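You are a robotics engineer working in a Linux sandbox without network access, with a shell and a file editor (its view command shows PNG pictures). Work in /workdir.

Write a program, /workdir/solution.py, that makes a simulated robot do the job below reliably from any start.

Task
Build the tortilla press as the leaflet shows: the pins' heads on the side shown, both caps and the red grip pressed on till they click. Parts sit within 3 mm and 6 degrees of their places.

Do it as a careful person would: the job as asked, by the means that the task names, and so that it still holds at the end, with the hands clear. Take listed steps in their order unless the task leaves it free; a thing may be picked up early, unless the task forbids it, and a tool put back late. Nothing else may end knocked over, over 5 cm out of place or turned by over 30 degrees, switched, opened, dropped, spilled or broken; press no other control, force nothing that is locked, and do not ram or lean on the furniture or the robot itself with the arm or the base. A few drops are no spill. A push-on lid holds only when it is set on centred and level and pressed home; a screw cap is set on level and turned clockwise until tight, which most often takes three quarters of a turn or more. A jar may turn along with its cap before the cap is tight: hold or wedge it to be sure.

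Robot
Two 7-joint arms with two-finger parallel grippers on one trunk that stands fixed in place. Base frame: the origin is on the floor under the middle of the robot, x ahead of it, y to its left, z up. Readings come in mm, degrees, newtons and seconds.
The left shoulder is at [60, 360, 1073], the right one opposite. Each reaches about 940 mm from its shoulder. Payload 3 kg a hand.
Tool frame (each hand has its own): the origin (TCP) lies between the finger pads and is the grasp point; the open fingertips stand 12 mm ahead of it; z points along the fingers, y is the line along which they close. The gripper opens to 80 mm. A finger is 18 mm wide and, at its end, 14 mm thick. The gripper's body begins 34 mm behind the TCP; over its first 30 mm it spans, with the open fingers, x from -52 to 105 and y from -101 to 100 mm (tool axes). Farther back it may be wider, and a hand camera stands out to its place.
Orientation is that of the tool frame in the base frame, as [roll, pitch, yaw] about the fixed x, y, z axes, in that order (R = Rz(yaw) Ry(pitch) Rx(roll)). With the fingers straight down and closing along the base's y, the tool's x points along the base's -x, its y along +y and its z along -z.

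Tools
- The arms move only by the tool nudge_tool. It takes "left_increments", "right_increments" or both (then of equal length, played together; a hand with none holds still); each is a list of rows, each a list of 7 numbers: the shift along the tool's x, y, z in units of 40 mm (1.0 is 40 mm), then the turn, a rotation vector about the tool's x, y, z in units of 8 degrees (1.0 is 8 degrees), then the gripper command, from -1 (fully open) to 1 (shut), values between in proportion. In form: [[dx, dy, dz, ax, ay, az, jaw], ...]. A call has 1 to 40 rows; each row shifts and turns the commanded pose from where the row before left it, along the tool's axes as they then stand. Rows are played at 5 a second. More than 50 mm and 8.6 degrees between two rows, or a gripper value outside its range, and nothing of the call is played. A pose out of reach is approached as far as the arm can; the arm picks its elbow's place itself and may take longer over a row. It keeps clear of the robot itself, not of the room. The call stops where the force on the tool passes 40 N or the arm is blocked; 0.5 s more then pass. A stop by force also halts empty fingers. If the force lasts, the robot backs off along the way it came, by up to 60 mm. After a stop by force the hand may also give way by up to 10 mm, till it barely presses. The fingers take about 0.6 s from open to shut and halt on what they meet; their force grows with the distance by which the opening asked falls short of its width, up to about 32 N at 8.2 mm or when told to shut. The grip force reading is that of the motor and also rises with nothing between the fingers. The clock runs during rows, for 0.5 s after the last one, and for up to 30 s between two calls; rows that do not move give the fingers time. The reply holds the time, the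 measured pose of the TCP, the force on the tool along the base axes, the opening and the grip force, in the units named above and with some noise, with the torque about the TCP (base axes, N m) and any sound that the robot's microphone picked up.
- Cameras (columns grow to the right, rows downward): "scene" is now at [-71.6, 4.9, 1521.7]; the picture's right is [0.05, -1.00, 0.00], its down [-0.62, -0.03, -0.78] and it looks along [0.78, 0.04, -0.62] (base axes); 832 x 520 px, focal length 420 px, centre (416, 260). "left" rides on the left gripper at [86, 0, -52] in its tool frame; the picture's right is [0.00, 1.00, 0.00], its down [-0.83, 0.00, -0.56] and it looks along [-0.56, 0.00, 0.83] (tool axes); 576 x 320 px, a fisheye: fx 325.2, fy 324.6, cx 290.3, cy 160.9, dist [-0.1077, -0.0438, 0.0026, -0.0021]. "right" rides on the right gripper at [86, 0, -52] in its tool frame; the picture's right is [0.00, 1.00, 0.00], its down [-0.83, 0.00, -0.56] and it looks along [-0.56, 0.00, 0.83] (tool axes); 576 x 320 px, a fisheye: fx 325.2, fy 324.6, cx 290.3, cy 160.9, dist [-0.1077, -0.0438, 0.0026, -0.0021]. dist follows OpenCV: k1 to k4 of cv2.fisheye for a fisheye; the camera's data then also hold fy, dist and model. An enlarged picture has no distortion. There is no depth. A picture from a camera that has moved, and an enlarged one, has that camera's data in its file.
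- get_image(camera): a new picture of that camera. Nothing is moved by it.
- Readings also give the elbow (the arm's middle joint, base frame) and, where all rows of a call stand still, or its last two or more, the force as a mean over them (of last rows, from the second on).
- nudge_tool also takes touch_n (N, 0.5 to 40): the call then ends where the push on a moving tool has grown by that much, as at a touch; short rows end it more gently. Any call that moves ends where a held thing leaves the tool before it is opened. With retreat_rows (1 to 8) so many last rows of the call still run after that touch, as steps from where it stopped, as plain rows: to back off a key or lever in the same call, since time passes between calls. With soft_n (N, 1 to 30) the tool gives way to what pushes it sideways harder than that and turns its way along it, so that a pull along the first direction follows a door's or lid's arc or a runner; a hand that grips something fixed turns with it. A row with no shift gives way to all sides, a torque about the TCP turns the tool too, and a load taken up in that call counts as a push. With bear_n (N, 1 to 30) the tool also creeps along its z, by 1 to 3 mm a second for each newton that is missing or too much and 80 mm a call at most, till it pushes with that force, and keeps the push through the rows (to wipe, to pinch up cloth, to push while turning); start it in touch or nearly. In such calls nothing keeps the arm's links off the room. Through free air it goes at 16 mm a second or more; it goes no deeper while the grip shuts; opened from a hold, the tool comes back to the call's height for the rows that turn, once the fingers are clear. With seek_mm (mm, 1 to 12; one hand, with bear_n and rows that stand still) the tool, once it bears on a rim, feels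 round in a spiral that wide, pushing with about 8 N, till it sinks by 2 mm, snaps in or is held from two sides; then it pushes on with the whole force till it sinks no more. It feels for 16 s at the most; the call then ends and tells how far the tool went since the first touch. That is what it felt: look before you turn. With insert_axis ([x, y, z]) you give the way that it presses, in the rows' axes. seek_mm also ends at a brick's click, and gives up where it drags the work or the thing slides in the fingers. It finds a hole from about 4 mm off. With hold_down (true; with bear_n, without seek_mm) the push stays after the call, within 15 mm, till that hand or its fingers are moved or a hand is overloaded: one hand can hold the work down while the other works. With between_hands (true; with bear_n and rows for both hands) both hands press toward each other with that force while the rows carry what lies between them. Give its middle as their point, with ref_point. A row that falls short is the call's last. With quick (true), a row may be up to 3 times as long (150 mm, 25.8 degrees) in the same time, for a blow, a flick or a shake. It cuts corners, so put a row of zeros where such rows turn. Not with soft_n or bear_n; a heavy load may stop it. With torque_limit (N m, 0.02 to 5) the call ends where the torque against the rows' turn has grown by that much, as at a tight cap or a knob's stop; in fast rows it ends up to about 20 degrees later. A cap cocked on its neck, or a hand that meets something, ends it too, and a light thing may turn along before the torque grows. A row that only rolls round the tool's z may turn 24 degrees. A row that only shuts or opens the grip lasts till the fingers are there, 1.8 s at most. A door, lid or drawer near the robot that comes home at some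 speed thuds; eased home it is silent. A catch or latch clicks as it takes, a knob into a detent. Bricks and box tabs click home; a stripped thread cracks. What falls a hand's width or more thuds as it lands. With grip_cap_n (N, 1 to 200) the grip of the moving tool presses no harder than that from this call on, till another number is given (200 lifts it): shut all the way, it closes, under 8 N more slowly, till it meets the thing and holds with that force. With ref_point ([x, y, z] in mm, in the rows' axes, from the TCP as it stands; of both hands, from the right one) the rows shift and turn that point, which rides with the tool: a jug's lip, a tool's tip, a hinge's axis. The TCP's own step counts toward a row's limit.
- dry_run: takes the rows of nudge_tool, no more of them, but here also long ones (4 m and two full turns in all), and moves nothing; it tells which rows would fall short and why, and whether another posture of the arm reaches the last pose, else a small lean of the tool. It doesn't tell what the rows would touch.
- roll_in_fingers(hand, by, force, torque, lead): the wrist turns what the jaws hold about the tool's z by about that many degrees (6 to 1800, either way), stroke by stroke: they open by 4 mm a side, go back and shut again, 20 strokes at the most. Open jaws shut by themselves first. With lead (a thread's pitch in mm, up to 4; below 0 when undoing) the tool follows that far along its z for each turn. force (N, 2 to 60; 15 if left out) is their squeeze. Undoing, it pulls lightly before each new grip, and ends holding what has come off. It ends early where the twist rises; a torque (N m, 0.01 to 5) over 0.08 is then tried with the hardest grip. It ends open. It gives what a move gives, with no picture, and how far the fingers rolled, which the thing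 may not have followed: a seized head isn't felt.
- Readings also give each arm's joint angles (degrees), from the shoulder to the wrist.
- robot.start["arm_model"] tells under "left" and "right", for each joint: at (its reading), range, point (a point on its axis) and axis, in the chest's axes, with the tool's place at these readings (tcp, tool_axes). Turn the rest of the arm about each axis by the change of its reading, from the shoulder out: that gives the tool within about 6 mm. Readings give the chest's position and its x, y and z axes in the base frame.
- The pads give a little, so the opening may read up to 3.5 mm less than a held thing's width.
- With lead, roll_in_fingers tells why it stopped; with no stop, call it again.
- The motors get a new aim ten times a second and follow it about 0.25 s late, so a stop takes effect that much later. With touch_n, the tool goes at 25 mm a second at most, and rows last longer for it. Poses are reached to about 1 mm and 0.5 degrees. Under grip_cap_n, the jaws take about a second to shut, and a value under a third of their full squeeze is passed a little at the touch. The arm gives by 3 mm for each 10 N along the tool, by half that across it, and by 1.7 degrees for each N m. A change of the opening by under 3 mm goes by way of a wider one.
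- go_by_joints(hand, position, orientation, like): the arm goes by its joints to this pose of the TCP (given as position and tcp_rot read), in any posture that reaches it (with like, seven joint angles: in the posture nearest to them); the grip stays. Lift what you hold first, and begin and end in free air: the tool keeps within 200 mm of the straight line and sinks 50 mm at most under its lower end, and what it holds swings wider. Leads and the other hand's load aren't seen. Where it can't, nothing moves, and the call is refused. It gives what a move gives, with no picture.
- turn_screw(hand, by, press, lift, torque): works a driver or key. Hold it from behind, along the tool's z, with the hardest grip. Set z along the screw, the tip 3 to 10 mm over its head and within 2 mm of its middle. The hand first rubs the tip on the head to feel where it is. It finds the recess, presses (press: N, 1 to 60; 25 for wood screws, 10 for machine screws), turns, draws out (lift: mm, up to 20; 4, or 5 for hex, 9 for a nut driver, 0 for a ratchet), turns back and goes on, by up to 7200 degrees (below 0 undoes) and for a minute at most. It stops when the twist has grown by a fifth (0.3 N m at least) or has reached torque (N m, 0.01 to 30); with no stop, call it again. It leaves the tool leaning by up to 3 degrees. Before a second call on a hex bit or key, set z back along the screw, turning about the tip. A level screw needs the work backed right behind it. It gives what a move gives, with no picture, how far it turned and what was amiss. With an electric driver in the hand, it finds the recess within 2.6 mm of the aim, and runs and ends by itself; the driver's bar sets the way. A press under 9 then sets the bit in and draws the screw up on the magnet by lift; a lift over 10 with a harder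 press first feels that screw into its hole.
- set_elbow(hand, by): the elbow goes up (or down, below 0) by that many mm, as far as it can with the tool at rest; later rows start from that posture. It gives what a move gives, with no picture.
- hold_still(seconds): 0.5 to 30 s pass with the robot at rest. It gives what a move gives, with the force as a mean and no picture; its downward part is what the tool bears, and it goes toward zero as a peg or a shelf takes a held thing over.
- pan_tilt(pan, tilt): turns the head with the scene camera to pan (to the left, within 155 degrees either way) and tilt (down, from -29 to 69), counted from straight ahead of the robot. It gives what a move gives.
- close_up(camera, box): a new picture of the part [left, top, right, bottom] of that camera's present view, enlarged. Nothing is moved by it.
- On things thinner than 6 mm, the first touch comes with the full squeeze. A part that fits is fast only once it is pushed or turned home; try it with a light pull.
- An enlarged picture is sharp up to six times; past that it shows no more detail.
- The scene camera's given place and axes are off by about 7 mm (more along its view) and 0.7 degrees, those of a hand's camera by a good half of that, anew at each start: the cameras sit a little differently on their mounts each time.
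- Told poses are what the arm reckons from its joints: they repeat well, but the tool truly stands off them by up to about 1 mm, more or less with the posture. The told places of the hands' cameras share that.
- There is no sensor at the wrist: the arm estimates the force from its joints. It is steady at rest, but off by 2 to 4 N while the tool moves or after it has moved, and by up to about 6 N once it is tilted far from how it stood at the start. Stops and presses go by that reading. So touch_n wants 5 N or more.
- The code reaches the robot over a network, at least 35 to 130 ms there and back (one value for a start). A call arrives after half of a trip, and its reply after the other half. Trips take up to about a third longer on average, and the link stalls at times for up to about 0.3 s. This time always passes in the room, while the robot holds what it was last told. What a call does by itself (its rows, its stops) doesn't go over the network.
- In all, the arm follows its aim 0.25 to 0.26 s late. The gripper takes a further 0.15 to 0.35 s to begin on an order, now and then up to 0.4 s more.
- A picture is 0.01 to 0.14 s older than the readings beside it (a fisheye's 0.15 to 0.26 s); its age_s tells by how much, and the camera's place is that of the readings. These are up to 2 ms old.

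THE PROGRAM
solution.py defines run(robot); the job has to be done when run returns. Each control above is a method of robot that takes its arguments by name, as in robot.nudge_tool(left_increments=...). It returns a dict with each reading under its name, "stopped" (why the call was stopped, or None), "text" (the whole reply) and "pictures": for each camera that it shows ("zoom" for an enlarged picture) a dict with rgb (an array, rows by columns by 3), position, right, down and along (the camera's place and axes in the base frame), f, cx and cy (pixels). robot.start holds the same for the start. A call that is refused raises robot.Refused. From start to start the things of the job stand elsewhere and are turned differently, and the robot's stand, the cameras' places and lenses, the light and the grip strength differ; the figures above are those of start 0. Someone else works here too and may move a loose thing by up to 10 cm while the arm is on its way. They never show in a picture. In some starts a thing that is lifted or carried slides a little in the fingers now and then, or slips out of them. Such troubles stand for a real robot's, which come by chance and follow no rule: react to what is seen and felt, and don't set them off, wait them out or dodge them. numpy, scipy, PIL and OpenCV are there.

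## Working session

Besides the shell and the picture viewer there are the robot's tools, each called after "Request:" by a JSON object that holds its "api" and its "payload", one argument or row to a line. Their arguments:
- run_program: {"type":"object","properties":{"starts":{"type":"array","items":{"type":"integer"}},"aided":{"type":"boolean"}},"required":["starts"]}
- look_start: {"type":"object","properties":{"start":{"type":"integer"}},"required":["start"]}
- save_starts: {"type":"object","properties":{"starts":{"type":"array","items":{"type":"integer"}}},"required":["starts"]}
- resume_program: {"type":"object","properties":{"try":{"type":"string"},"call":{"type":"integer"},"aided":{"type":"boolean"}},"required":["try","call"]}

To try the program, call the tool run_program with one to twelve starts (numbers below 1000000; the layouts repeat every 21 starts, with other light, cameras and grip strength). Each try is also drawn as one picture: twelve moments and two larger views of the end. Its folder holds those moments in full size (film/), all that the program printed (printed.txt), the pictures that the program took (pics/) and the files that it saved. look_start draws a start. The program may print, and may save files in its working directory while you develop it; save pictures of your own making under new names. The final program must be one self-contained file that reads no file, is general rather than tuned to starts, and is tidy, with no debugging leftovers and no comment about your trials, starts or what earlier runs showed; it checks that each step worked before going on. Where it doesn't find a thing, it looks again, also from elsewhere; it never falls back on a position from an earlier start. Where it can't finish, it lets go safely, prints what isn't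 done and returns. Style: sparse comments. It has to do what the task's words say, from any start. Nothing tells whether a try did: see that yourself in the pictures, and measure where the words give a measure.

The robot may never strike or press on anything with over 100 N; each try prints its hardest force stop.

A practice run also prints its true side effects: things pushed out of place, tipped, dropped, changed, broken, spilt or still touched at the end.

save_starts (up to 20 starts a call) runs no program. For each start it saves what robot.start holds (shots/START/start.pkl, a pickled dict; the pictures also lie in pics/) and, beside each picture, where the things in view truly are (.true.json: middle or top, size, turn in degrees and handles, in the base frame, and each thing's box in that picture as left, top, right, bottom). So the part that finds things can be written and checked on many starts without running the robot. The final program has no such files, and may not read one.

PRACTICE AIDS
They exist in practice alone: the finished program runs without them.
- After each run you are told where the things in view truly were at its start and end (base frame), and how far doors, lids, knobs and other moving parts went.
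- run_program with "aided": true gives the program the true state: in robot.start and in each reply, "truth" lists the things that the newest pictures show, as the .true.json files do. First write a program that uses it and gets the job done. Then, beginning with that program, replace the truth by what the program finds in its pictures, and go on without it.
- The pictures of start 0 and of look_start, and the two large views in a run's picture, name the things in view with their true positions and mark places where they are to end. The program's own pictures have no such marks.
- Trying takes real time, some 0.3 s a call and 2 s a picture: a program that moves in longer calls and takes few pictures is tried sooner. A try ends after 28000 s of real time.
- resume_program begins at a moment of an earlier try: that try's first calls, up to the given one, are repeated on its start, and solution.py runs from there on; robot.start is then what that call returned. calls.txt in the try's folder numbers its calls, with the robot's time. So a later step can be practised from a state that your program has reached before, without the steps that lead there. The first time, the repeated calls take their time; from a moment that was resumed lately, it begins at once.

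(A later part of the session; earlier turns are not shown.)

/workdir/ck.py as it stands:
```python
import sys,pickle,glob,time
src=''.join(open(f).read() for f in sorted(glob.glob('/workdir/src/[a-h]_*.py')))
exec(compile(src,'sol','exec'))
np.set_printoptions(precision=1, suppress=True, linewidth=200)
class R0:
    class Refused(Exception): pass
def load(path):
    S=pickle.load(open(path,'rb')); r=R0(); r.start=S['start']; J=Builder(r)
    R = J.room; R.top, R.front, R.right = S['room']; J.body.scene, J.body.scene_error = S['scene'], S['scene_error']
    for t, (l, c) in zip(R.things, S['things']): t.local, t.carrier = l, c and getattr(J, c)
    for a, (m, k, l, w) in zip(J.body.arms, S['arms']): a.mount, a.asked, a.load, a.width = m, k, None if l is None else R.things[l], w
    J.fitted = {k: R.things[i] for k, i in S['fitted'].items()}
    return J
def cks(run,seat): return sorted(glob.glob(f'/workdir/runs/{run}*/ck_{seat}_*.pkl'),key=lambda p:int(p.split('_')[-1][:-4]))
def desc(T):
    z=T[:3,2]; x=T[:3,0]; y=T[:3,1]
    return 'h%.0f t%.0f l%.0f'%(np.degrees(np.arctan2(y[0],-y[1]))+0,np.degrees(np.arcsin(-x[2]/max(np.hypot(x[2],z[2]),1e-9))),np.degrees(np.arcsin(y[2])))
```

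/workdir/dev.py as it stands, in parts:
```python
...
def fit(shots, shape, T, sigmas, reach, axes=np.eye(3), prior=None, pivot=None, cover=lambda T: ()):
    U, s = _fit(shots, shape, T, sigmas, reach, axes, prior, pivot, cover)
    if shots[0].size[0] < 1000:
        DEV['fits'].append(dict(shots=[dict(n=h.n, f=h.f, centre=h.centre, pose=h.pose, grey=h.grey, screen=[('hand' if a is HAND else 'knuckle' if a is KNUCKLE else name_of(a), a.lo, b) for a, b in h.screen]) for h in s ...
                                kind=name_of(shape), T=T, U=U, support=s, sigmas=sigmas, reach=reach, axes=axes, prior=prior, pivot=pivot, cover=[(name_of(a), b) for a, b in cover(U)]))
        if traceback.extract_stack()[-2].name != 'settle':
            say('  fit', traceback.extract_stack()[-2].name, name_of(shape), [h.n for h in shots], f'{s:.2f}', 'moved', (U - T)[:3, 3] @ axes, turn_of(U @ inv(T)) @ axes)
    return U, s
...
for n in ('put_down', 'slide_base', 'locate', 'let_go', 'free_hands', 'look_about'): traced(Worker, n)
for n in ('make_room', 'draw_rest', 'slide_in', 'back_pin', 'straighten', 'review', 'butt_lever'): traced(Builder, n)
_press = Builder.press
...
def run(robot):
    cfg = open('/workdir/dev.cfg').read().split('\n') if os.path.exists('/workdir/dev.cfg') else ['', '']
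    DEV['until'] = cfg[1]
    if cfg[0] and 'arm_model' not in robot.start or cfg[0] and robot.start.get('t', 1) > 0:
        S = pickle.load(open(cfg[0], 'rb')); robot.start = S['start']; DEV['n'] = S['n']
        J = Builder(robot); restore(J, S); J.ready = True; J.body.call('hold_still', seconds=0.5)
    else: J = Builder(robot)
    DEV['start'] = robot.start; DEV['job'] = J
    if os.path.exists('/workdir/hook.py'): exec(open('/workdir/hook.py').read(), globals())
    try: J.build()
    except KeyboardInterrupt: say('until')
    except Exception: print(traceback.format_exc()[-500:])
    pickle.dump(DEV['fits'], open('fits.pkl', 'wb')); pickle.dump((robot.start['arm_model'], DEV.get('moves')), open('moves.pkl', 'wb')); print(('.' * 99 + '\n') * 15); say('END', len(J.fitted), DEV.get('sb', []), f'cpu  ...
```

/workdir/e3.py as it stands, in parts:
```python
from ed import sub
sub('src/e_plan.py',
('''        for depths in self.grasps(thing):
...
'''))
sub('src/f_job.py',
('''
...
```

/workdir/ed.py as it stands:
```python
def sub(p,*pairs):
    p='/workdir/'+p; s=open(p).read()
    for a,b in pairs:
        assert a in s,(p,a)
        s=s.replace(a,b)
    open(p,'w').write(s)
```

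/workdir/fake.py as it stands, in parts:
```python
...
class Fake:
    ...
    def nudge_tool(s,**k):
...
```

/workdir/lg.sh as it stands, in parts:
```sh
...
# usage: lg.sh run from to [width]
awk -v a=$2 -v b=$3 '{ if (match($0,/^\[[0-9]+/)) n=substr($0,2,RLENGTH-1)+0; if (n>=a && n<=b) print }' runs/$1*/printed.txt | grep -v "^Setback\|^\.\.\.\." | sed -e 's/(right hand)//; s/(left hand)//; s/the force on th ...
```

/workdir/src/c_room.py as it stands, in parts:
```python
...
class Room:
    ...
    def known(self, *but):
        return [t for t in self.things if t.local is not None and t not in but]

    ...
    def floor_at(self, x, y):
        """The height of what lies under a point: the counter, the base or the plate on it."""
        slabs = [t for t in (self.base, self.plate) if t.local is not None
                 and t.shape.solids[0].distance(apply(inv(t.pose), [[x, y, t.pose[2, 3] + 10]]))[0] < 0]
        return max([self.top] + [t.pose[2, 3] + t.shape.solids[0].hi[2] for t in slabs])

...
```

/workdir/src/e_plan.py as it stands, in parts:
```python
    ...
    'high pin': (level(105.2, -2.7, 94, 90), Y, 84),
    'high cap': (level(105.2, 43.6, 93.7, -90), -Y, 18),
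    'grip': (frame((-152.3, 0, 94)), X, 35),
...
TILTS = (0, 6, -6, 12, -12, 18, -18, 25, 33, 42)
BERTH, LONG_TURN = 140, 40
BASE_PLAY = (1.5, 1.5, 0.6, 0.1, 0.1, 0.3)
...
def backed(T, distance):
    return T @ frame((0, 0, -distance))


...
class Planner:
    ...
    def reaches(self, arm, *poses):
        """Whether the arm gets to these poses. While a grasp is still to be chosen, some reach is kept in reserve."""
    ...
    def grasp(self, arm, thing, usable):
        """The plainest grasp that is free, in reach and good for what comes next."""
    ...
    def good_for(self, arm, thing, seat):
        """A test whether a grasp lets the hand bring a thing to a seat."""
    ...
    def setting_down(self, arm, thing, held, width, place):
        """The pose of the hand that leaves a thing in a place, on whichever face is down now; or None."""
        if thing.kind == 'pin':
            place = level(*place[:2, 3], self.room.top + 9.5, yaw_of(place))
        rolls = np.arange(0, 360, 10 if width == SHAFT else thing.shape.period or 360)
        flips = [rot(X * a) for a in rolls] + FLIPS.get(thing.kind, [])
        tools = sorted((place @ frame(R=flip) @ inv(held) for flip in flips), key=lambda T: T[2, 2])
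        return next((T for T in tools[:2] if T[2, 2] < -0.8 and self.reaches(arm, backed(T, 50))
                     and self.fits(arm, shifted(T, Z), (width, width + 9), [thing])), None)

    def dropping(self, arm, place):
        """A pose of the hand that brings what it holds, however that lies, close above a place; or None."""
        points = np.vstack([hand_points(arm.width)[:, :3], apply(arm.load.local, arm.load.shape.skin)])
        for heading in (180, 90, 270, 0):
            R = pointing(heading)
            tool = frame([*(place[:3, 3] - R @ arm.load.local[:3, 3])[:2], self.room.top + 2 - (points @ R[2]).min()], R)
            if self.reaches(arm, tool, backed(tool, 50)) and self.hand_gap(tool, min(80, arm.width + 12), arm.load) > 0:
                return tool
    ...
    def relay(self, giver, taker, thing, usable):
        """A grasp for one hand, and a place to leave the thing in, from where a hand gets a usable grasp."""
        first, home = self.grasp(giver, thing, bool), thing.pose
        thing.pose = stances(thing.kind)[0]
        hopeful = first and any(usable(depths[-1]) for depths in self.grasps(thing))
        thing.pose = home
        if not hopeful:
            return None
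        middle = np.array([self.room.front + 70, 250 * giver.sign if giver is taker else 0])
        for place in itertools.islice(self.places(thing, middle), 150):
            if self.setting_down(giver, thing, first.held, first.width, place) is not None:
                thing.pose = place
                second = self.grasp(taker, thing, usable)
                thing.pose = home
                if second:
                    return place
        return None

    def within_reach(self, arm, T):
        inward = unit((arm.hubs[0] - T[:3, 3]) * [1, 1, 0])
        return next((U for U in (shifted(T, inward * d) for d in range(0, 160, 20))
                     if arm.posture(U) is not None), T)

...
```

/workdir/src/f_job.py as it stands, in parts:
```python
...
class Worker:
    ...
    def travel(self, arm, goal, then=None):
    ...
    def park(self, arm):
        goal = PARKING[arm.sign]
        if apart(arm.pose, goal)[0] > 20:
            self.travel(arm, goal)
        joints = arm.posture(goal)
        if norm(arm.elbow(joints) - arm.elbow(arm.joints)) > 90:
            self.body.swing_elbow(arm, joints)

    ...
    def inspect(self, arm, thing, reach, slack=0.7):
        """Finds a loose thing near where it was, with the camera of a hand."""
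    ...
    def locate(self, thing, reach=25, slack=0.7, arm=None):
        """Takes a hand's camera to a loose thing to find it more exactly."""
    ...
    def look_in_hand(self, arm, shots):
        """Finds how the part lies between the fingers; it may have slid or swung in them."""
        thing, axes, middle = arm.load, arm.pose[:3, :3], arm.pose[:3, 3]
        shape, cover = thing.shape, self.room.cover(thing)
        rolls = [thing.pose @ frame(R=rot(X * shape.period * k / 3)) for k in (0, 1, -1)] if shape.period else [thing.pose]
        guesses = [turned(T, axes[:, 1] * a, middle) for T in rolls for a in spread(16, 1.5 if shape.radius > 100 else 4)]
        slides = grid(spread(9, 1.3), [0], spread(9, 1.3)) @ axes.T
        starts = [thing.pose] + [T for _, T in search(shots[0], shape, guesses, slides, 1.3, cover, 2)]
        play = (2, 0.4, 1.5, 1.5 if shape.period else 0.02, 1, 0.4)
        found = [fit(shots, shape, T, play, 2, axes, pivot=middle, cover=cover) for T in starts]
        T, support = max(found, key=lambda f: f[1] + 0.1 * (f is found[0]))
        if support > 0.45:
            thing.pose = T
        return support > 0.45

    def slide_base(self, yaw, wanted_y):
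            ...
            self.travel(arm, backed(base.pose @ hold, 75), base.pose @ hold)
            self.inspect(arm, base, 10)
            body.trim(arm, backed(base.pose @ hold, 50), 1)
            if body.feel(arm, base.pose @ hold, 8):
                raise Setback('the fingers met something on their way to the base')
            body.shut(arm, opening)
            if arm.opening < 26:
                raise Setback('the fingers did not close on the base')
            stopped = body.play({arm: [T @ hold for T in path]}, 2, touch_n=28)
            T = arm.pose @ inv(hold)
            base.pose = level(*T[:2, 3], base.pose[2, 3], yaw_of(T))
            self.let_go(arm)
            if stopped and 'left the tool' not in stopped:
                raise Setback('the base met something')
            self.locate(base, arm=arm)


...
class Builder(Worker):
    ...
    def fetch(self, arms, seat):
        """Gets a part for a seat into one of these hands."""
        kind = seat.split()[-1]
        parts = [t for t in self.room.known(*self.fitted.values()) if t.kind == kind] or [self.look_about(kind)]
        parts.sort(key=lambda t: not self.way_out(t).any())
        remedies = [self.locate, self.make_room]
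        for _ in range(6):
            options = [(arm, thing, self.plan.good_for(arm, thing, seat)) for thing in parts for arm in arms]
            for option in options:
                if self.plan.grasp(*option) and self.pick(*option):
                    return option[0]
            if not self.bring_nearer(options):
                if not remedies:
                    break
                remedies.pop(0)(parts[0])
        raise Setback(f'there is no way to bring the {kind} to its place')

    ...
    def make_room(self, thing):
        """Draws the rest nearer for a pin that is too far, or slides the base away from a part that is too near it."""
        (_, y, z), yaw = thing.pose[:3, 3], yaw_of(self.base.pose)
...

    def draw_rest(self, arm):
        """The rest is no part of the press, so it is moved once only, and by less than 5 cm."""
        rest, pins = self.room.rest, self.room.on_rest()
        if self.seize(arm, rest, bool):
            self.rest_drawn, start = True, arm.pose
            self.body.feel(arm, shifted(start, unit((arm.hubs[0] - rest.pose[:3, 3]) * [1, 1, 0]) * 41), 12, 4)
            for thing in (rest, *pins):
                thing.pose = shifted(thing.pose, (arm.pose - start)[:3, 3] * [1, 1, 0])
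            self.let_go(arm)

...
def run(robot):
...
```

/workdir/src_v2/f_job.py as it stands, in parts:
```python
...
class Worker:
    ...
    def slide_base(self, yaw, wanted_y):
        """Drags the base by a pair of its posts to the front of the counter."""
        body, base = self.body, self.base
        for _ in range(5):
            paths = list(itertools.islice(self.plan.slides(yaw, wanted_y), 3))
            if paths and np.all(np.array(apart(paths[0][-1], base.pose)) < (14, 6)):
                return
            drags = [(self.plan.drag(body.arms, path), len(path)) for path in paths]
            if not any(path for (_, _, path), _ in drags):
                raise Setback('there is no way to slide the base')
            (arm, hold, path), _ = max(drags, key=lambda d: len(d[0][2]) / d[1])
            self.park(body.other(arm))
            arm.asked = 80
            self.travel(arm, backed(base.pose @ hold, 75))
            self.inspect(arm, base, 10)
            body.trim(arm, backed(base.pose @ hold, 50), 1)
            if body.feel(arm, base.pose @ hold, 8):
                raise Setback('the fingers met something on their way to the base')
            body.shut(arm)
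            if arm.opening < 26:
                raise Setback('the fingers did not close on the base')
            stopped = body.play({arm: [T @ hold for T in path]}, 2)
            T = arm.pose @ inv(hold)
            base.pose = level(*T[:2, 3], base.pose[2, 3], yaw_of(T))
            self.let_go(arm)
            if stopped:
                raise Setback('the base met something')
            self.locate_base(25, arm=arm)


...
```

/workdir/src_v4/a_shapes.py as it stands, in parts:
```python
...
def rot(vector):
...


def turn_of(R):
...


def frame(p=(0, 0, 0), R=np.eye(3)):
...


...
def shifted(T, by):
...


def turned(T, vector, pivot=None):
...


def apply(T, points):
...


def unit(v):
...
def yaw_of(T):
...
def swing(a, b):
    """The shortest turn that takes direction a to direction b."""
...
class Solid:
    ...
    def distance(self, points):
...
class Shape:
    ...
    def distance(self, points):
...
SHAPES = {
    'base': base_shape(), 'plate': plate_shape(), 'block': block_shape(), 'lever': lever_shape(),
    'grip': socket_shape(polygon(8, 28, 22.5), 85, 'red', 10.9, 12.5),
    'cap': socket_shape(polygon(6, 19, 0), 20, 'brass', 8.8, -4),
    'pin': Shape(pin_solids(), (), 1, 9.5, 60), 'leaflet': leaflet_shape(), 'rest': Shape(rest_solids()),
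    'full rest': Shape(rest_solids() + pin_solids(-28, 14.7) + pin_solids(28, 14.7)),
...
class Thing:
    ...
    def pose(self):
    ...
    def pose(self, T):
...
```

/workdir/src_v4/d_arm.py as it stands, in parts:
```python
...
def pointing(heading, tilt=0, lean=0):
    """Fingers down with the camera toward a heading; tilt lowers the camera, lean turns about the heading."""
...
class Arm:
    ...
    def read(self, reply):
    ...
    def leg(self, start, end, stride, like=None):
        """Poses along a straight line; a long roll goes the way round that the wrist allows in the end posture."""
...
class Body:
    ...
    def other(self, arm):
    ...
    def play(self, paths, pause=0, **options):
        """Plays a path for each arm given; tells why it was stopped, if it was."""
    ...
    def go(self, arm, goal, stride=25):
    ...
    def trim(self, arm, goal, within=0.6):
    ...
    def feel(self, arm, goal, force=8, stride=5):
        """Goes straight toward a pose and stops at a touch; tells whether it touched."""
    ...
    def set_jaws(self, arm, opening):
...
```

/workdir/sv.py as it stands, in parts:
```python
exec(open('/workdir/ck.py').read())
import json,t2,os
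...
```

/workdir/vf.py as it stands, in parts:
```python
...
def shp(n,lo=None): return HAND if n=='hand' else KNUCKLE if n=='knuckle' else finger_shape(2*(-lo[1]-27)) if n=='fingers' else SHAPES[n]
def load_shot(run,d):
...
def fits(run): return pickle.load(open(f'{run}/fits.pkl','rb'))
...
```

```bash
cd /workdir && cat vf.py && python3 vf.py 022_start26 68 69 137 138
```

```text
import sys,pickle,glob
exec(''.join(open(f).read() for f in sorted(glob.glob('/workdir/src/[a-h]_*.py'))))
np.set_printoptions(precision=2, suppress=True, linewidth=200)
def shp(n,lo=None): return HAND if n=='hand' else KNUCKLE if n=='knuckle' else finger_shape(2*(-lo[1]-27)) if n=='fingers' else SHAPES[n]
def load_shot(run,d):
    p=[picfile(run,d['n'])]
    s=Shot(cv2.imread(p[0])[...,::-1].copy(),d['f'],d['centre'],d['pose'],d['grey'],[(shp(a,lo),b) for a,lo,b in d['screen']]); s.n=d['n']; return s
def picfile(run,n):
    calls=[int(l.split()[0]) for l in open(run+'/calls.txt') if 'close_up' in l]; files=sorted(glob.glob(run+'/pics/*_zoom.png'),key=lambda f:int(f.split('/')[-1].split('_')[0]))
    return dict(zip(calls[::-1],files[::-1]))[n]
def draw(im,shot,shape,T,cover,col=None):
    p,n,w=shot.edges(shape,T,cover,500)
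    if len(p):
        for q,a in zip(shot.project(apply(T,p)),w): cv2.circle(im,tuple(np.round(q*8).astype(int)),7,col or ((0,255,0) if a==1 else (0,160,255)),-1,cv2.LINE_AA,3)
def sheet(ims,name='pics/a.png',cols=3,h=520):
    ims=[cv2.resize(i,(int(i.shape[1]*h/i.shape[0]),h),interpolation=cv2.INTER_AREA) for i in ims]
    rows=[np.hstack(ims[k:k+cols]) for k in range(0,len(ims),cols)]; W=max(r.shape[1] for r in rows)
    cv2.imwrite(name,np.vstack([np.pad(r,((0,0),(0,W-r.shape[1]),(0,0))) for r in rows])[...,::-1])
def fits(run): return pickle.load(open(f'{run}/fits.pkl','rb'))
if __name__=='__main__':
    run=glob.glob(f'runs/{sys.argv[1]}*')[0]; F=fits(run); ims=[]
    for n in map(int,sys.argv[2:]):
        best={}
        for f in F:
            for d in f['shots']:
                if d['n']==n and (f['kind'] not in best or f['support']>best[f['kind']][0]['support']): best[f['kind']]=f,d
        im=None
        for k,(f,d) in best.items():
            s=load_shot(run,d); im=s.rgb.copy() if im is None else im
            if k!='fingers': draw(im,s,SHAPES[k],f['U'],[(shp(a),b) for a,b in f['cover']])
        if im is None: im=cv2.imread(picfile(run,n))[...,::-1].copy()
        cv2.putText(im,str(n),(5,25),0,.8,(255,255,0),2); ims.append(im)
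    sheet(ims,cols=3 if len(ims)!=4 else 2,h=520 if len(ims)>2 else 700)
```

View /workdir/pics/a.png

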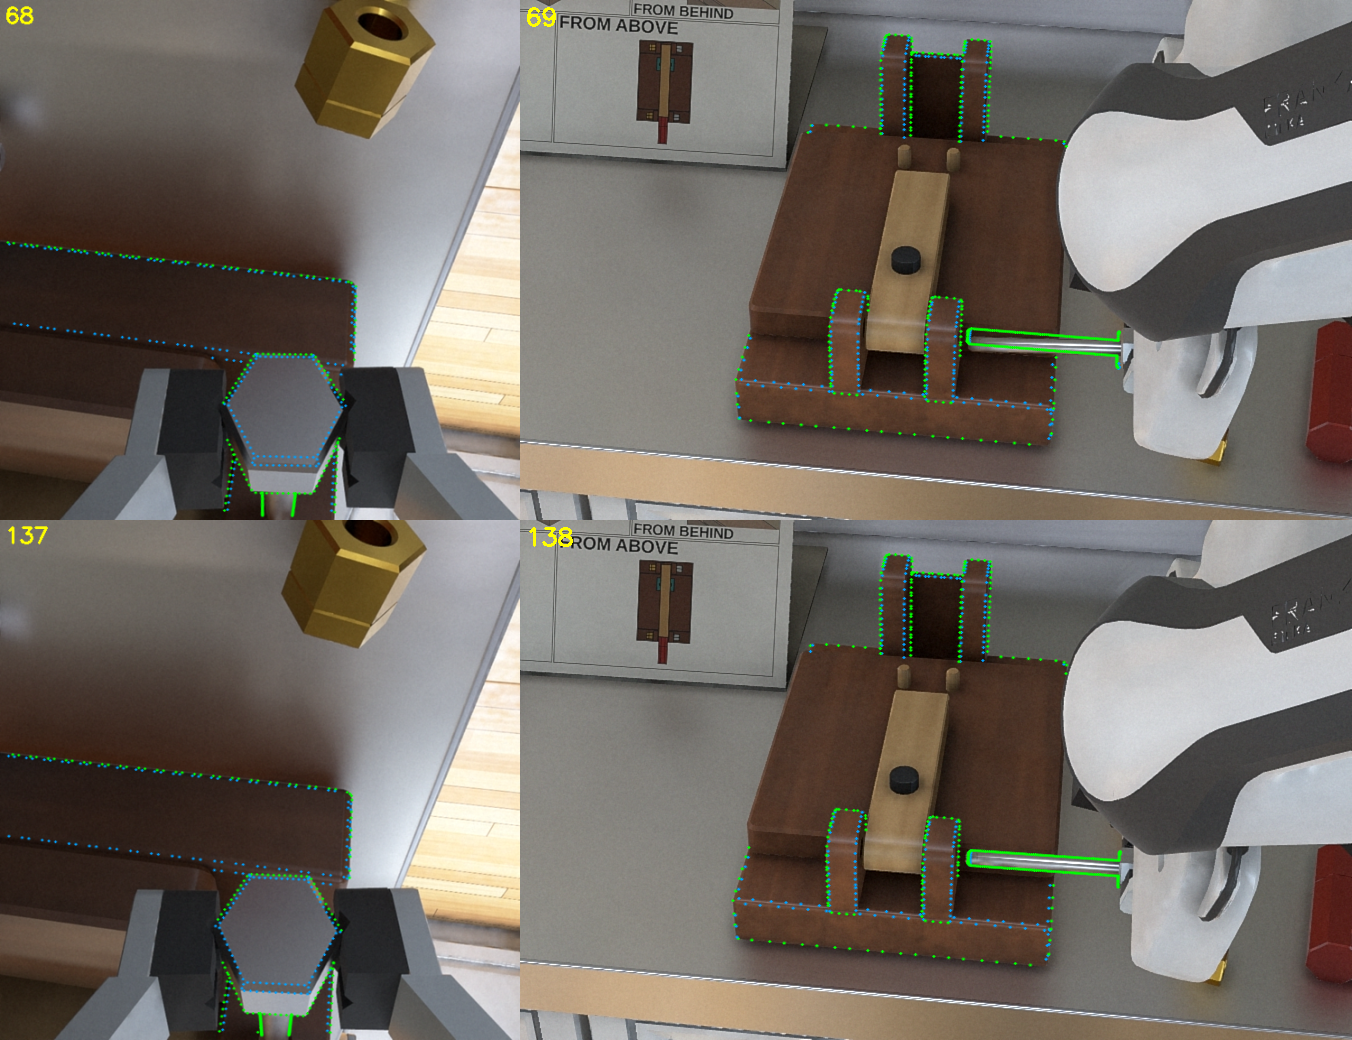

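```bash
cd /workdir && cat > a2.py <<'EOF'
import sys
sys.argv=sys.argv[:1]
__name__='x'
exec(open('vf.py').read())
from multiprocessing import Pool
def one(run):
    out=[]
    try: F=fits(run)
    except Exception: return out
    G={}
    for f in F:
        if len(f['sigmas'])==6 and tuple(f['sigmas'][:3])==(2,0.4,1.5): G.setdefault((f['kind'],)+tuple(d['n'] for d in f['shots']),[]).append(f)
    for key,g in G.items():
        b=max(g,key=lambda f:f['support']+0.1*(f is g[0]))
        try: shots=[load_shot(run,d) for d in b['shots']]
        except Exception: continue
        cover=[(shp(a),T) for a,T in b['cover']]; sh=SHAPES[b['kind']]; axes=b['axes']
        res=[]
        for a in (-7,-3.5,3.5,7) if sh.radius<100 else (-2,2):
            T=turned(b['U'],axes[:,1]*a,b['pivot']+axes[:,2]*5)
            res.append(fit(shots,sh,T,b['sigmas'],2,axes,pivot=b['pivot'],cover=lambda T:cover))
        U,s=max(res,key=lambda r:r[1])
        out.append((run[-11:],key,b['support'],s,(turn_of(U@inv(b['U']))@axes)[1]))
    return out
import builtins,pickle as pk
import concurrent.futures as cf, multiprocessing as mp
sys.modules['x']=sys.modules['__main__']
with mp.get_context('fork').Pool(8) as P: R=sum(P.map(one,sorted(glob.glob('runs/02[012]_*'))),[])
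for k in ('pin','cap','grip','block','lever','plate'):
    r=[x for x in R if x[1][0]==k]; s=np.array([x[2] for x in r])
    print(k,len(r),'support pct',np.percentile(s,[2,10,50,90]))
    for x in r:
        if x[3]>x[2]+0.06: print('   ',x[0],x[1],'%.2f -> %.2f swing %.1f'%x[2:])
EOF
nproc; time python3 a2.py
```

```text
2
pin 109 support pct [0.55 0.6  0.77 0.9 ]
    021_start25 ('pin', 242, 243) 0.51 -> 0.60 swing 3.0
    021_start29 ('pin', 97, 98) 0.56 -> 0.88 swing -2.9
    022_start26 ('pin', 65, 66) 0.59 -> 0.78 swing 4.0
    022_start26 ('pin', 68, 69) 0.61 -> 0.84 swing 3.6
    022_start26 ('pin', 76, 77) 0.54 -> 0.78 swing 4.5
    022_start26 ('pin', 82, 83) 0.55 -> 0.71 swing 4.4
    022_start26 ('pin', 93, 94) 0.57 -> 0.79 swing 3.8
    022_start26 ('pin', 102, 103) 0.56 -> 0.77 swing 3.9
    022_start26 ('pin', 107, 108) 0.61 -> 0.87 swing 4.6
    022_start26 ('pin', 116, 117) 0.55 -> 0.81 swing 5.1
    022_start26 ('pin', 123, 124) 0.55 -> 0.83 swing 5.9
    022_start31 ('pin', 340, 341) 0.62 -> 0.74 swing -2.7
    022_start45 ('pin', 207, 208) 0.58 -> 0.66 swing -3.0
    022_start45 ('pin', 211, 212) 0.59 -> 0.68 swing -2.8
cap 116 support pct [0.55 0.67 0.86 0.98]
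    020_start34 ('cap', 158, 156, 157) 0.65 -> 0.79 swing 2.3
    021_start25 ('cap', 163, 161, 162) 0.69 -> 0.81 swing -1.2
    021_start28 ('cap', 331, 329, 330) 0.60 -> 0.73 swing 6.4
    021_start28 ('cap', 335, 333, 334) 0.63 -> 0.71 swing 6.9
    021_start28 ('cap', 344, 342, 343) 0.67 -> 0.74 swing 6.4
    021_start39 ('cap', 251, 249, 250) 0.49 -> 0.74 swing -3.4
    021_start39 ('cap', 255, 253, 254) 0.71 -> 0.83 swing -2.0
    022_start31 ('cap', 189, 187, 188) 0.71 -> 0.78 swing 3.1
    022_start33 ('cap', 217, 215, 216) 0.55 -> 0.64 swing -8.2
    022_start53 ('cap', 188, 186, 187) 0.61 -> 0.68 swing 3.0
grip 25 support pct [0.86 0.86 0.9  0.92]
block 61 support pct [0.46 0.83 0.89 0.92]
    021_start39 ('block', 291, 289, 290) 0.38 -> 0.48 swing -2.7
    021_start39 ('block', 293) 0.35 -> 0.41 swing 6.9
lever 38 support pct [0.74 0.79 0.85 0.9 ]
plate 58 support pct [0.71 0.73 0.8  0.83]
real	0m59.618s
user	1m56.215s
sys	0m1.544s
```

```bash
cd /workdir && grep -H "t28\|touch_n': 28" runs/02[012]_*/printed.txt | sed -e 's/runs.//; s/.printed.txt//; s/(right hand)//; s/(left hand)//; s/the force on the tool changed by as mu.*/TOUCH/; s/  */ /g; s/{.touch_n.: \([0-9]*\)}/t\1/' | cut -c1-150 | awk '{print}' | grep -c "" ; grep -H "touch_n': 28" runs/02[012]_*/printed.txt | grep stopped | sed -e 's/runs.//; s/.printed.txt//; s/(right hand)//; s/(left hand)//; s/the force on the tool changed by as mu.*/TOUCH/; s/  */ /g; s/{.touch_n.: \([0-9]*\)}/t\1/' | cut -c1-190
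```

```text
80
020_start30:[78 165s] nudge 40 t28 l [746. 112.9 998.7] F[ 1.2 0.1 -0.1] w52.7 stopped in row 40 : the held thing left the tool; the comma
021_start22:[68 129s] nudge 26 t28 r [619.1 -73.5 979.7] F[-3.4 1.2 1.2] w66.0 stopped in row 6 : the force on the tool passed its limit 
021_start24:[55 104s] nudge 35 t28 l [662.4 88.1 979.5] F[-6.9 -1. 2.9] w65.9 stopped in row 7 : the force on the tool passed its limit a
021_start27:[80 176s] nudge 15 t28 r [539. -41.5 979.8] F[ 0.7 -1.2 0.6] w66.2 stopped in row 8 : the force on the tool passed its limit 
021_start27:[101 204s] nudge 10 t28 r [534.1 -29.5 979.9] F[-3.1 7.4 3.4] w65.9 stopped in row 3 : TOUCH
021_start28:[52 104s] nudge 40 t28 l [590.6 14.8 980.6] F[ 0.9 -2. 1.1] w66.0 stopped in row 22 : the force on the tool passed its limit 
021_start32:[82 169s] nudge 40 t28 l [651.7 233.8 997.9] F[-0.2 0.4 -0.7] w52.8 stopped in row 40 : the held thing left the tool; the comma
021_start32:[98 197s] nudge 12 t28 l [749.1 154.7 997.7] F[-1.1 0.1 -0.2] w53.0 stopped in row 5 : the held thing left the tool; the comman
021_start35:[72 156s] nudge 12 t28 l [753. 56.1 997.1] F[1.1 0.4 0.1] w53.0 stopped in row 12 : the held thing left the tool; the comma
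021_start39:[20 31s] nudge 36 t28 r [640.7 -15. 980.8] F[-5.2 -1.9 3.1] w65.9 stopped in row 14 : TOUCH
021_start39:[137 252s] nudge 34 t28 r [567.4 -20.7 979.8] F[-8.7 -3.7 1.4] w65.9 stopped in row 17 : TOUCH
021_start39:[159 286s] nudge 15 t28 l [567.4 -21. 980.1] F[ 1.8 -1. -0.7] w65.6 stopped in row 3 : the force on the tool passed its limit a
022_start31:[42 74s] nudge 28 t28 l [642.7 17.6 979.9] F[-7.3 -5.7 2.5] w65.9 stopped in row 4 : TOUCH
022_start31:[63 106s] nudge 26 t28 l [641.2 20. 979.7] F[-3.4 2.4 0.1] w66.0 stopped in row 2 : the force on the tool passed its limit a
022_start31:[84 139s] nudge 26 t28 l [583.2 41.5 979.7] F[-4. 2.2 -0.4] w66.0 stopped in row 15 : the force on the tool passed its limit 
022_start31:[105 170s] nudge 14 t28 l [545. 53. 979.8] F[-5.1 -3.6 5.9] w65.9 stopped in row 11 : TOUCH
022_start33:[60 100s] nudge 27 t28 l [645.9 149. 979.6] F[-8.5 2.5 0.2] w66.0 stopped in row 3 : the force on the tool passed its limit a
022_start33:[81 130s] nudge 26 t28 l [622.8 151.8 980.1] F[-10.4 -2.3 2.9] w66.0 stopped in row 7 : the force on the tool passed its limit a
022_start33:[102 159s] nudge 22 t28 l [615.9 153.8 979.6] F[-9.9 2.3 2.8] w66.0 stopped in row 3 : the force on the tool passed its limit a
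022_start39:[20 30s] nudge 36 t28 r [639.9 -15.7 980. ] F[-7. -4. 2.4] w65.9 stopped in row 14 : the force on the tool passed its limit
022_start39:[69 129s] nudge 34 t28 r [592. -21.5 980.4] F[-7. -1.1 8.3] w65.9 stopped in row 12 : the force on the tool passed its limit
022_start39:[90 160s] nudge 26 t28 r [533.6 -19.1 979.9] F[-2.1 5.4 -0.9] w66.2 stopped in row 17 : TOUCH
022_start43:[95 174s] nudge 26 t28 r [630.8 -81.3 979.6] F[-5.9 -0.7 3.8] w66.0 stopped in row 4 : the force on the tool passed its limit 
022_start43:[116 206s] nudge 24 t28 r [551. -32.3 980. ] F[-3. 0.4 0. ] w66.3 stopped in row 20 : TOUCH
022_start53:[58 112s] nudge 40 t28 l [546.7 144.9 997.7] F[0.1 0.5 1.7] w55.0 stopped in row 2 : the force on the tool passed its limit a
```

```bash
cd /workdir && grep -E "^(42|63|84|105|45) " runs/022_start31/calls.txt | cut -c1-600; python3 - <<'EOF'
import pickle,numpy as np
np.set_printoptions(precision=2,suppress=True,linewidth=200)
for run,ns in (('022_start31',(42,63,84)),('022_start33',(60,81))):
    m,M=pickle.load(open(f'/workdir/runs/{run}/moves.pkl','rb'))
    for n,b,k,a,s in M:
        if n in ns:
            print(run,n,s); key=[x for x in k if 'incr' in x][0]; print(np.array(k[key])[:5]); i=0 if 'left' in key else 1; print(b[i][0],a[i][0])
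EOF
grep -h -i "hardest" -r runs/022_start3[13]/*.txt | head
```

```text
42 74.2 s nudge_tool
45 80.0 s nudge_tool
63 105.7 s nudge_tool
84 138.6 s nudge_tool
105 170.4 s nudge_tool
022_start31 42 stopped in row 4 (left hand): the force on the tool changed by as much as was asked; the commanded pose now lies on the row's line, as far along as the tool got
[[ 0.12  0.04 -0.   -0.    0.    0.    1.  ]
 [ 0.12  0.04  0.    0.    0.   -0.01  1.  ]
 [ 0.12  0.04  0.    0.    0.   -0.01  1.  ]
 [ 0.12  0.04  0.    0.    0.   -0.01  1.  ]
 [ 0.12  0.04  0.    0.    0.   -0.01  1.  ]]
[21.6 29.1 10.5 91.9 -5.9 59.5 32.6] [21.3 27.3 10.7 94.6 -5.6 58.3 32.4]
022_start31 63 stopped in row 2 (left hand): the force on the tool passed its limit at 40 N (the readings are from after the stop); the commanded pose is now the measured one
[[ 0.16  0.04  0.01  0.04  0.   -0.    1.  ]
 [ 0.12  0.04  0.    0.    0.   -0.01  1.  ]
 [ 0.12  0.04  0.    0.    0.   -0.01  1.  ]
 [ 0.12  0.04  0.    0.    0.   -0.01  1.  ]
 [ 0.12  0.04  0.    0.    0.   -0.01  1.  ]]
[20.7 27.7 11.3 94.1 -6.4 59.  32.8] [20.4 27.1 11.6 95.1 -6.2 58.4 31.8]
022_start31 84 stopped in row 15 (left hand): the force on the tool passed its limit at 40 N (the readings are from after the stop); the commanded pose is now the measured one
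[[ 0.14  0.03  0.03  0.03  0.02  0.02  1.  ]
 [ 0.12  0.04  0.    0.    0.   -0.01  1.  ]
 [ 0.12  0.04  0.    0.    0.   -0.01  1.  ]
 [ 0.12  0.04  0.    0.    0.   -0.01  1.  ]
 [ 0.12  0.04  0.    0.    0.   -0.01  1.  ]]
[19.9 27.  12.3 95.2 -6.8 58.4 32.6] [ 18.7  17.1  13.4 110.3  -4.6  53.6  31.6]
022_start33 60 stopped in row 3 (left hand): the force on the tool passed its limit at 40 N (the readings are from after the stop); the commanded pose is now the measured one
[[ 0.13  0.01 -0.   -0.   -0.   -0.03  1.  ]
 [ 0.12  0.01  0.    0.    0.   -0.03  1.  ]
 [ 0.12  0.01  0.    0.    0.   -0.03  1.  ]
 [ 0.12  0.02  0.    0.    0.   -0.03  1.  ]
 [ 0.12  0.02  0.    0.    0.   -0.03  1.  ]]
[-12.1  22.3  35.1 107.2 -15.4  55.2  23.1] [-12.4  21.7  35.2 108.1 -15.1  54.7  22.5]
022_start33 81 stopped in row 7 (left hand): the force on the tool passed its limit at 40 N (the readings are from after the stop); the commanded pose is now the measured one
[[ 0.14  0.    0.01  0.01  0.03 -0.02  1.  ]
 [ 0.12  0.01  0.    0.    0.   -0.04  1.  ]
 [ 0.12  0.01  0.    0.    0.   -0.04  1.  ]
 [ 0.12  0.01  0.    0.    0.   -0.04  1.  ]
 [ 0.12  0.01  0.    0.    0.   -0.04  1.  ]]
[-13.3  22.1  36.3 107.8 -15.9  55.   23. ] [-14.4  17.9  37.  113.2 -13.8  53.1  23.6]
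```

```bash
cd /workdir && cp solution.py sol_keep.py && cat > solution.py <<'EOF'
import numpy as np
def run(robot):
    def row(dx=0,dz=0,jaw=1): return [dx/40,0,dz/40,0,0,0,jaw]
    def trial(name,step,n=6,**k):
        stops=[];F=[]
        for i in range(n):
            r=robot.hold_still(seconds=0.5); x=r['left_position'][0]
            goal=560 if x>600 else 645
            rows=[row(np.sign(x-goal)*step)]*int(abs(x-goal)/step)
            r=robot.nudge_tool(left_increments=rows,**k)
            stops.append((int(abs(r['left_position'][0]-x)), 'L' if 'limit' in (r['stopped'] or '') else 'T' if r['stopped'] else '-')); F.append(np.round(r['left_contact_force']).tolist())
        print(name,stops,F[-2:],r['left_position'],r['left_gripper_width'])
    trial('plain',5,touch_n=28)
    trial('fast',10)
    robot.nudge_tool(left_increments=[row(0,-1)]*2)
    trial('lift2',5,touch_n=28)
    robot.nudge_tool(left_increments=[row(0,-1)]*3)
    trial('lift5',5,touch_n=28)
    robot.nudge_tool(left_increments=[row(0,1)]*5)
    trial('plain',5,touch_n=28)
    robot.nudge_tool(left_increments=[row()]*5,grip_cap_n=14)
    trial('light',5,touch_n=28)
EOF
```

```text
(no output)
```

Request:
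{"api": "resume_program", "payload": {
  "try": "022_start31",
  "call": 41
}}

```text
start 31: the program ran to its end; ended at 221 s after 76 calls; force stops 4, the hardest at 40 N; side effects: none; picture: runs/023_start31/film.png
truly, at the start (base frame, mm): press base middle [760.0, 13.0, 970.0], turned -1.0 degrees; top plate middle [642.0, 262.0, 940.0], turned 12.0 degrees; pressure block middle [595.0, 560.0, 930.0], turned 10.0 degrees; press lever middle [738.0, -133.0, 926.0], turned 179.0 degrees; pivot pin middle [734.0, -286.0, 930.0], turned 52.0 degrees; pivot pin middle [779.0, -320.0, 930.0], turned 52.0 degrees; lever grip middle [586.0, -199.0, 929.0], turned -167.0 degrees; pin cap middle [622.0, -255.0, 924.0], turned -34.0 degrees; pin cap middle [561.0, -321.0, 924.0], turned 13.0 degrees; pin rest middle [748.0, -314.0, 923.0], turned -128.0 degrees; tortilla press leaflet middle [879.0, 360.0, 1048.0], turned -90.0 degrees
truly, at the end (base frame, mm): press base middle [774.0, 6.0, 970.0], turned -1.0 degrees; top plate middle [757.0, 5.0, 973.0], turned -1.0 degrees; pressure block middle [595.0, 560.0, 930.0], turned 10.0 degrees; press lever middle [738.0, -133.0, 926.0], turned 179.0 degrees; pivot pin middle [734.0, -286.0, 930.0], turned 52.0 degrees; pivot pin middle [779.0, -320.0, 930.0], turned 52.0 degrees; lever grip middle [586.0, -199.0, 929.0], turned -167.0 degrees; pin cap middle [622.0, -255.0, 924.0], turned -34.0 degrees; pin cap middle [561.0, -321.0, 924.0], turned 13.0 degrees; wrap drawer middle [685.0, -124.0, 756.0], slid to 0.0 (shut 0.0, open 357.0); pin rest middle [748.0, -314.0, 923.0], turned -128.0 degrees
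truly, parts that move: wrap drawer slides from 0 (shut) to 357 (open) mm: 0 at the start, 0 to 0 on the way, 0 at the end; baking tool drawer slides from 0 (shut) to 357 (open) mm: 0 at the start, 0 to 0 on the way, 0 at the end
plain [(48, 'L'), (35, '-'), (8, 'L'), (8, 'L'), (18, 'T'), (3, 'L')] [[6.0, -5.0, -0.0], [-3.0, 0.0, 0.0]] [598.3, 16.9, 980.2] 66.0
fast [(37, '-'), (63, '-'), (63, '-'), (63, '-'), (63, '-'), (62, '-')] [[-9.0, -1.0, 2.0], [12.0, -1.0, 0.0]] [573.1, 19.1, 980.7] 66.0
lift2 [(64, '-'), (69, '-'), (69, '-'), (68, '-'), (56, 'T'), (59, '-')] [[3.0, -3.0, 0.0], [7.0, -0.0, -6.0]] [563.0, 19.0, 981.5] 66.0
lift5 [(76, '-'), (69, '-'), (69, '-'), (69, '-'), (71, '-'), (70, '-')] [[-10.0, -0.0, -2.0], [6.0, -2.0, -6.0]] [567.8, 18.1, 984.6] 66.0
plain [(19, 'T'), (49, '-'), (68, '-'), (67, 'T'), (69, '-'), (74, '-')] [[6.0, -0.0, -7.0], [-12.0, 1.0, -1.0]] [638.7, 8.4, 983.3] 66.0
light [(26, 'T'), (50, '-'), (72, 'T'), (75, '-'), (78, '-'), (74, '-')] [[-6.0, 1.0, -1.0], [1.0, -1.0, 0.0]] [564.9, 8.9, 986.5] 0.0
```

```bash
cd /workdir && cat > solution.py <<'EOF'
import numpy as np
def run(robot):
    def row(dx=0,dz=0,jaw=1): return [dx/40,0,dz/40,0,0,0,jaw]
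    def height(z):
        for _ in range(2):
            r=robot.hold_still(seconds=0.5); robot.nudge_tool(left_increments=[row(0,(r['left_position'][2]-z)/3)]*3)
    def trial(name,step,z,n=8,**k):
        stops=[];F=[]
        for i in range(n):
            height(z)
            r=robot.hold_still(seconds=0.5); x=r['left_position'][0]
            goal=550 if x>600 else 650
            rows=[row(np.sign(x-goal)*step)]*int(abs(x-goal)/step)
            r=robot.nudge_tool(left_increments=rows,**k)
            stops.append('%d%s'%(int(abs(r['left_position'][0]-x)), 'L' if 'limit' in (r['stopped'] or '') else 'T' if r['stopped'] else '')); F.append(np.round(r['left_contact_force']).tolist())
        print(name,*stops,F[-2:],r['left_position'],r['left_gripper_width'])
    z=robot.start['left_position'][2]
    trial('plain',5,z,touch_n=28)
    trial('fast',10,z)
    trial('slow',5,z)
    trial('lift3',5,z+3,touch_n=28)
    trial('lift3 fast',10,z+3)
    trial('lift6',5,z+6,touch_n=28)
EOF
```

```text
(no output)
```

Request:
{"api": "resume_program", "payload": {
  "try": "022_start33",
  "call": 59
}}

```text
start 33: the program ran to its end; ended at 505 s after 288 calls; force stops 10, the hardest at 40 N; side effects: press base is still touched; picture: runs/024_start33/film.png
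truly, at the start (base frame, mm): press base middle [756.0, 135.0, 970.0], turned -7.0 degrees; top plate middle [650.0, 454.0, 940.0], turned -98.0 degrees; pressure block middle [614.0, 660.0, 930.0], turned 48.0 degrees; press lever middle [740.0, -16.0, 926.0], turned 172.0 degrees; pivot pin middle [855.0, -113.0, 930.0], turned 80.0 degrees; pivot pin middle [910.0, -123.0, 930.0], turned 80.0 degrees; lever grip middle [645.0, -93.0, 929.0], turned -165.0 degrees; pin cap middle [724.0, -218.0, 924.0], turned 32.0 degrees; pin cap middle [679.0, -285.0, 924.0], turned -20.0 degrees
truly, at the end (base frame, mm): press base middle [692.0, 145.0, 970.0], turned -7.0 degrees; top plate middle [674.0, 147.0, 973.0], turned -7.0 degrees; pressure block middle [614.0, 660.0, 930.0], turned 48.0 degrees; press lever middle [740.0, -16.0, 926.0], turned 172.0 degrees; pivot pin middle [855.0, -113.0, 930.0], turned 80.0 degrees; pivot pin middle [910.0, -123.0, 930.0], turned 80.0 degrees; lever grip middle [645.0, -93.0, 929.0], turned -165.0 degrees; pin cap middle [724.0, -218.0, 924.0], turned 32.0 degrees; pin cap middle [679.0, -285.0, 924.0], turned -20.0 degrees; wrap drawer middle [685.0, -24.0, 756.0], slid to 0.0 (shut 0.0, open 357.0); tortilla press leaflet middle [876.0, 466.0, 1048.0], turned -88.0 degrees; pin rest middle [881.0, -132.0, 923.0], turned -100.0 degrees; fridge door middle [351.0, -719.0, 1262.0], turned to 0.0 degrees (shut 0.0, open 112.0)
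truly, parts that move: fridge door turns from 0 (shut) to 112 (open) degrees: 0 at the start, 0 to 0 on the way, 0 at the end; wrap drawer slides from 0 (shut) to 357 (open) mm: 0 at the start, 0 to 0 on the way, 0 at the end; baking tool drawer slides from 0 (shut) to 357 (open) mm: 0 at the start, 0 to 0 on the way, 0 at the end
plain 80L 5L 3T 1L 9T 1L 2L 5T [[-2.0, 2.0, 2.0], [4.0, -1.0, 1.0]] [589.0, 156.3, 978.8] 66.0
fast 56 31L 53 84 81 71 72 85 [[8.0, -1.0, 1.0], [-10.0, 0.0, -4.0]] [643.8, 150.6, 977.2] 66.0
slow 91 91 91 92 92 94 92 94 [[6.0, -2.0, -3.0], [-7.0, -0.0, -1.0]] [645.4, 151.2, 980.5] 66.0
lift3 92 93 90 2L 17T 3T 14L 52 [[-2.0, 2.0, 2.0], [-9.0, -0.0, -3.0]] [643.8, 149.8, 981.4] 66.0
lift3 fast 85 88 85 86 82 73 72 74 [[11.0, -2.0, 1.0], [-12.0, 1.0, 5.0]] [634.4, 150.6, 981.7] 66.0
lift6 81 92 91 92 92 91 91 18T [[4.0, -0.0, -9.0], [2.0, -0.0, -7.0]] [570.8, 159.7, 984.7] 66.0
```

```bash
cd /workdir && cp -r src src_v5 && python3 - <<'EOF'
from ed import sub
sub('src/f_job.py',
("""        found = [fit(shots, shape, T, play, 2, axes, pivot=middle, cover=cover) for T in starts]
        T, support = max(found, key=lambda f: f[1] + 0.1 * (f is found[0]))
""","""
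        def best_fit(poses, bonus):
            found = [fit(shots, shape, T, play, 2, axes, pivot=middle, cover=cover) for T in poses]
            return max(found, key=lambda f: f[1] + bonus * (f is found[0]))

        T, support = best_fit(starts, 0.1)
        if support < 0.8 and shape.period:
            # The bright stripe along a shiny part can pass for its edge.
            T, support = best_fit([turned(T, axes[:, 1] * a, apply(arm.pose, Z * 5)) for a in (0, -3.5, 3.5, -7, 7)], 0.05)
"""),
("stopped = body.play({arm: [T @ hold for T in path]}, 2, touch_n=28)","stopped = body.play({arm: [T @ hold for T in path]}, 2)"),
("""        remedies = [self.locate, self.make_room]
        for _ in range(6):
            options = [(arm, thing, self.plan.good_for(arm, thing, seat)) for thing in parts for arm in arms]
""","""        remedies = [lambda: self.locate(parts[0]), lambda: self.make_room(parts[0]), lambda: self.draw_out(options)]
        for _ in range(8):
            options = [(arm, thing, self.plan.good_for(arm, thing, seat)) for thing in parts for arm in arms]
"""),
("remedies.pop(0)(parts[0])","remedies.pop(0)()"),
("""    def draw_rest(self, arm):""","""    def draw_out(self, options):
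        \"\"\"Draws a part that is boxed in into the open, with the shut fingers pressed on its top.\"\"\"
        body, plan, thing = self.body, self.plan, options[0][1]

        def fetchable():
            return any(plan.grasp(*option) or any(plan.relay(giver, *option) is not None for giver in body.arms)
                       for option in options if option[1] is thing)

        for arm, hold, shift in plan.tugs(body.arms, thing, fetchable):
            self.park(body.other(arm))
            arm.asked = 80
            self.travel(arm, backed(thing.pose @ hold, 70), thing.pose @ hold)
            self.inspect(arm, thing, 14)
            body.set_jaws(arm, 0)
            top = frame((thing.pose @ hold)[:3, 3], arm.pose[:3, :3])
            body.trim(arm, shifted(top, Z * 12), 1)
            body.feel(arm, shifted(top, -Z * 4), 5, 1)
            body.play({arm: arm.leg(arm.pose, shifted(arm.pose, shift), 4)}, bear_n=6)
            body.go(arm, backed(arm.pose, 50))
            thing.pose = shifted(thing.pose, shift)
            self.locate(thing, arm=arm)
            break

    def draw_rest(self, arm):"""))
sub('src/e_plan.py',
("""        tools = sorted((place @ frame(R=flip) @ inv(held) for flip in flips), key=lambda T: T[2, 2])
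        return next((T for T in tools[:2] if T[2, 2] < -0.8 and self.reaches(arm, backed(T, 50))
                     and self.fits(arm, shifted(T, Z), (width, width + 9), [thing])), None)
""","""        tools = sorted((place @ frame(R=flip) @ inv(held) for flip in flips), key=lambda T: T[2, 2])
        for tool in tools[:2]:
            excess = norm(swing(tool[:3, 2], -Z)) - 36
            if 0 < excess < TIPPING:
                tool = turned(tool, unit(swing(tool[:3, 2], -Z)) * excess, place[:3, 3])
                tool = shifted(tool, Z * (self.room.top - apply(tool @ held, thing.shape.skin)[:, 2].min()))
            if excess < TIPPING and self.reaches(arm, backed(tool, 50)) \\
                    and self.fits(arm, shifted(tool, Z), (width, width + 9), [thing]):
                return tool
        return None
"""),
("""        \"\"\"The pose of the hand that leaves a thing in a place, on whichever face is down now; or None.\"\"\"
""","""        \"\"\"The pose of the hand that leaves a thing in a place, or None.

        A part that was taken standing on end is let go on an edge, from where it tips over.
        \"\"\"
"""),
("""        first, home = self.grasp(giver, thing, bool), thing.pose
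""","""        standing = abs(thing.pose[2, 0]) > 0.7 or (abs(thing.pose[2, 1]) > 0.7 and not thing.shape.period)
        first, home = self.grasp(giver, thing, lambda g: not standing or g.tool[2, 2] > -0.92), thing.pose
"""),
("""    def within_reach(self, arm, T):""","""    def tugs(self, arms, thing, fetchable):
        \"\"\"Ways to draw a part along to where it can be fetched: the hand, its pose on top of the part, and the shift.\"\"\"
        room, home = self.room, thing.pose
        skin, middle = apply(home, thing.shape.skin), apply(home, thing.shape.centre)

        def clearance(shift):
            return min([t.shape.distance(apply(inv(t.pose), skin[skin[:, 2] > middle[2] - 4] + shift)).min()
                        for t in room.known(thing)] + [(skin + shift)[:, 0].min() - room.front])

        shifts = [rot(Z * a) @ X * distance for a in range(0, 360, 30) for distance in (20, 40, 70, 110)]
        shifts = [v for v in shifts if abs(room.floor_at(*(middle + v)[:2]) - room.floor_at(*middle[:2])) < 1
                  and all(clearance(v * share) > min(clearance(0), 8) - 1 for share in (0.1, 0.25, 0.5, 0.75, 1))]
        for shift in sorted(shifts, key=lambda v: norm(v) / 6 - min(clearance(v), 60))[:12]:
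            thing.pose = shifted(home, shift)
            worth, thing.pose = fetchable(), home
            for arm, heading in itertools.product(arms, (180, 135, 225, 90, 270) * worth):
                tool = frame([*middle[:2], skin[:, 2].max() + 12], pointing(heading))
                if all(self.fits(arm, shifted(tool, v), [0], [thing]) for v in (Z * 70, 0, shift / 2, shift)):
                    yield arm, inv(home) @ tool, shift

    def within_reach(self, arm, T):"""),
("BERTH, LONG_TURN = 140, 40","BERTH, LONG_TURN, TIPPING = 140, 40, 31"))
sub('dev.py',("('make_room', 'draw_rest',","('make_room', 'draw_out', 'draw_rest',"),("print(('.' * 99 + '\\n') * 15); ","print(('.' * 99 + '\\n') * 15); "))
EOF
cat > a1.py <<'EOF'
exec(open('/workdir/ck.py').read())
for run,seat in (('022_start26','lever'),('022_start45','high cap'),('022_start43','high cap'),('022_start49','block')):
    J=load(cks(run,seat.replace(' ','_'))[-1]); R=J.room; P=J.plan
    thing=[t for t in R.known(*J.fitted.values()) if t.kind==seat.split()[-1]][0]
    arms=[J.left] if 'cap' in seat else J.body.arms
    options=[(a,thing,P.good_for(a,thing,seat)) for a in arms]
    t0=time.time()
    print(run,[bool(P.grasp(*o)) for o in options])
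    for giver in J.body.arms:
        for o in options:
            pl=P.relay(giver,*o)
            if pl is not None:
                g=P.grasp(giver,thing,lambda g:P.setting_down(giver,thing,g.held,g.width,pl) is not None)
                print('  relay',giver.side,o[0].side,pl[:3,3],yaw_of(pl),desc(g.tool),desc(P.setting_down(giver,thing,g.held,g.width,pl)))
    print('  t',time.time()-t0); t0=time.time()
    def fetchable(): return any(P.grasp(*o) or any(P.relay(g,*o) is not None for g in J.body.arms) for o in options)
    for arm,hold,shift in P.tugs(J.body.arms,thing,fetchable): print('  tug',arm.side,desc(thing.pose@hold),shift); break
    print('  t',time.time()-t0)
EOF
python3 a1.py
```

```text
022_start26 [False, False]
  t 3.1199376583099365
  tug right h135 t0 l-0 [ 17.3 -10.    0. ]
  t 6.084947109222412
022_start45 [False]
  t 1.5794782638549805
  t 4.418285369873047
022_start43 [False]
  t 0.45165443420410156
  t 4.427561283111572
022_start49 [False, False]
  relay left left [570. 250. 931.] 0.0 h103 t25 l0 h-0 t-36 l-0
  relay left right [570. 150. 931.] -89.99999999999999 h103 t25 l0 h-90 t-36 l-0
  t 0.5718536376953125
  tug left h180 t0 l0 [20.  0.  0.]
  t 0.412395715713501
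```

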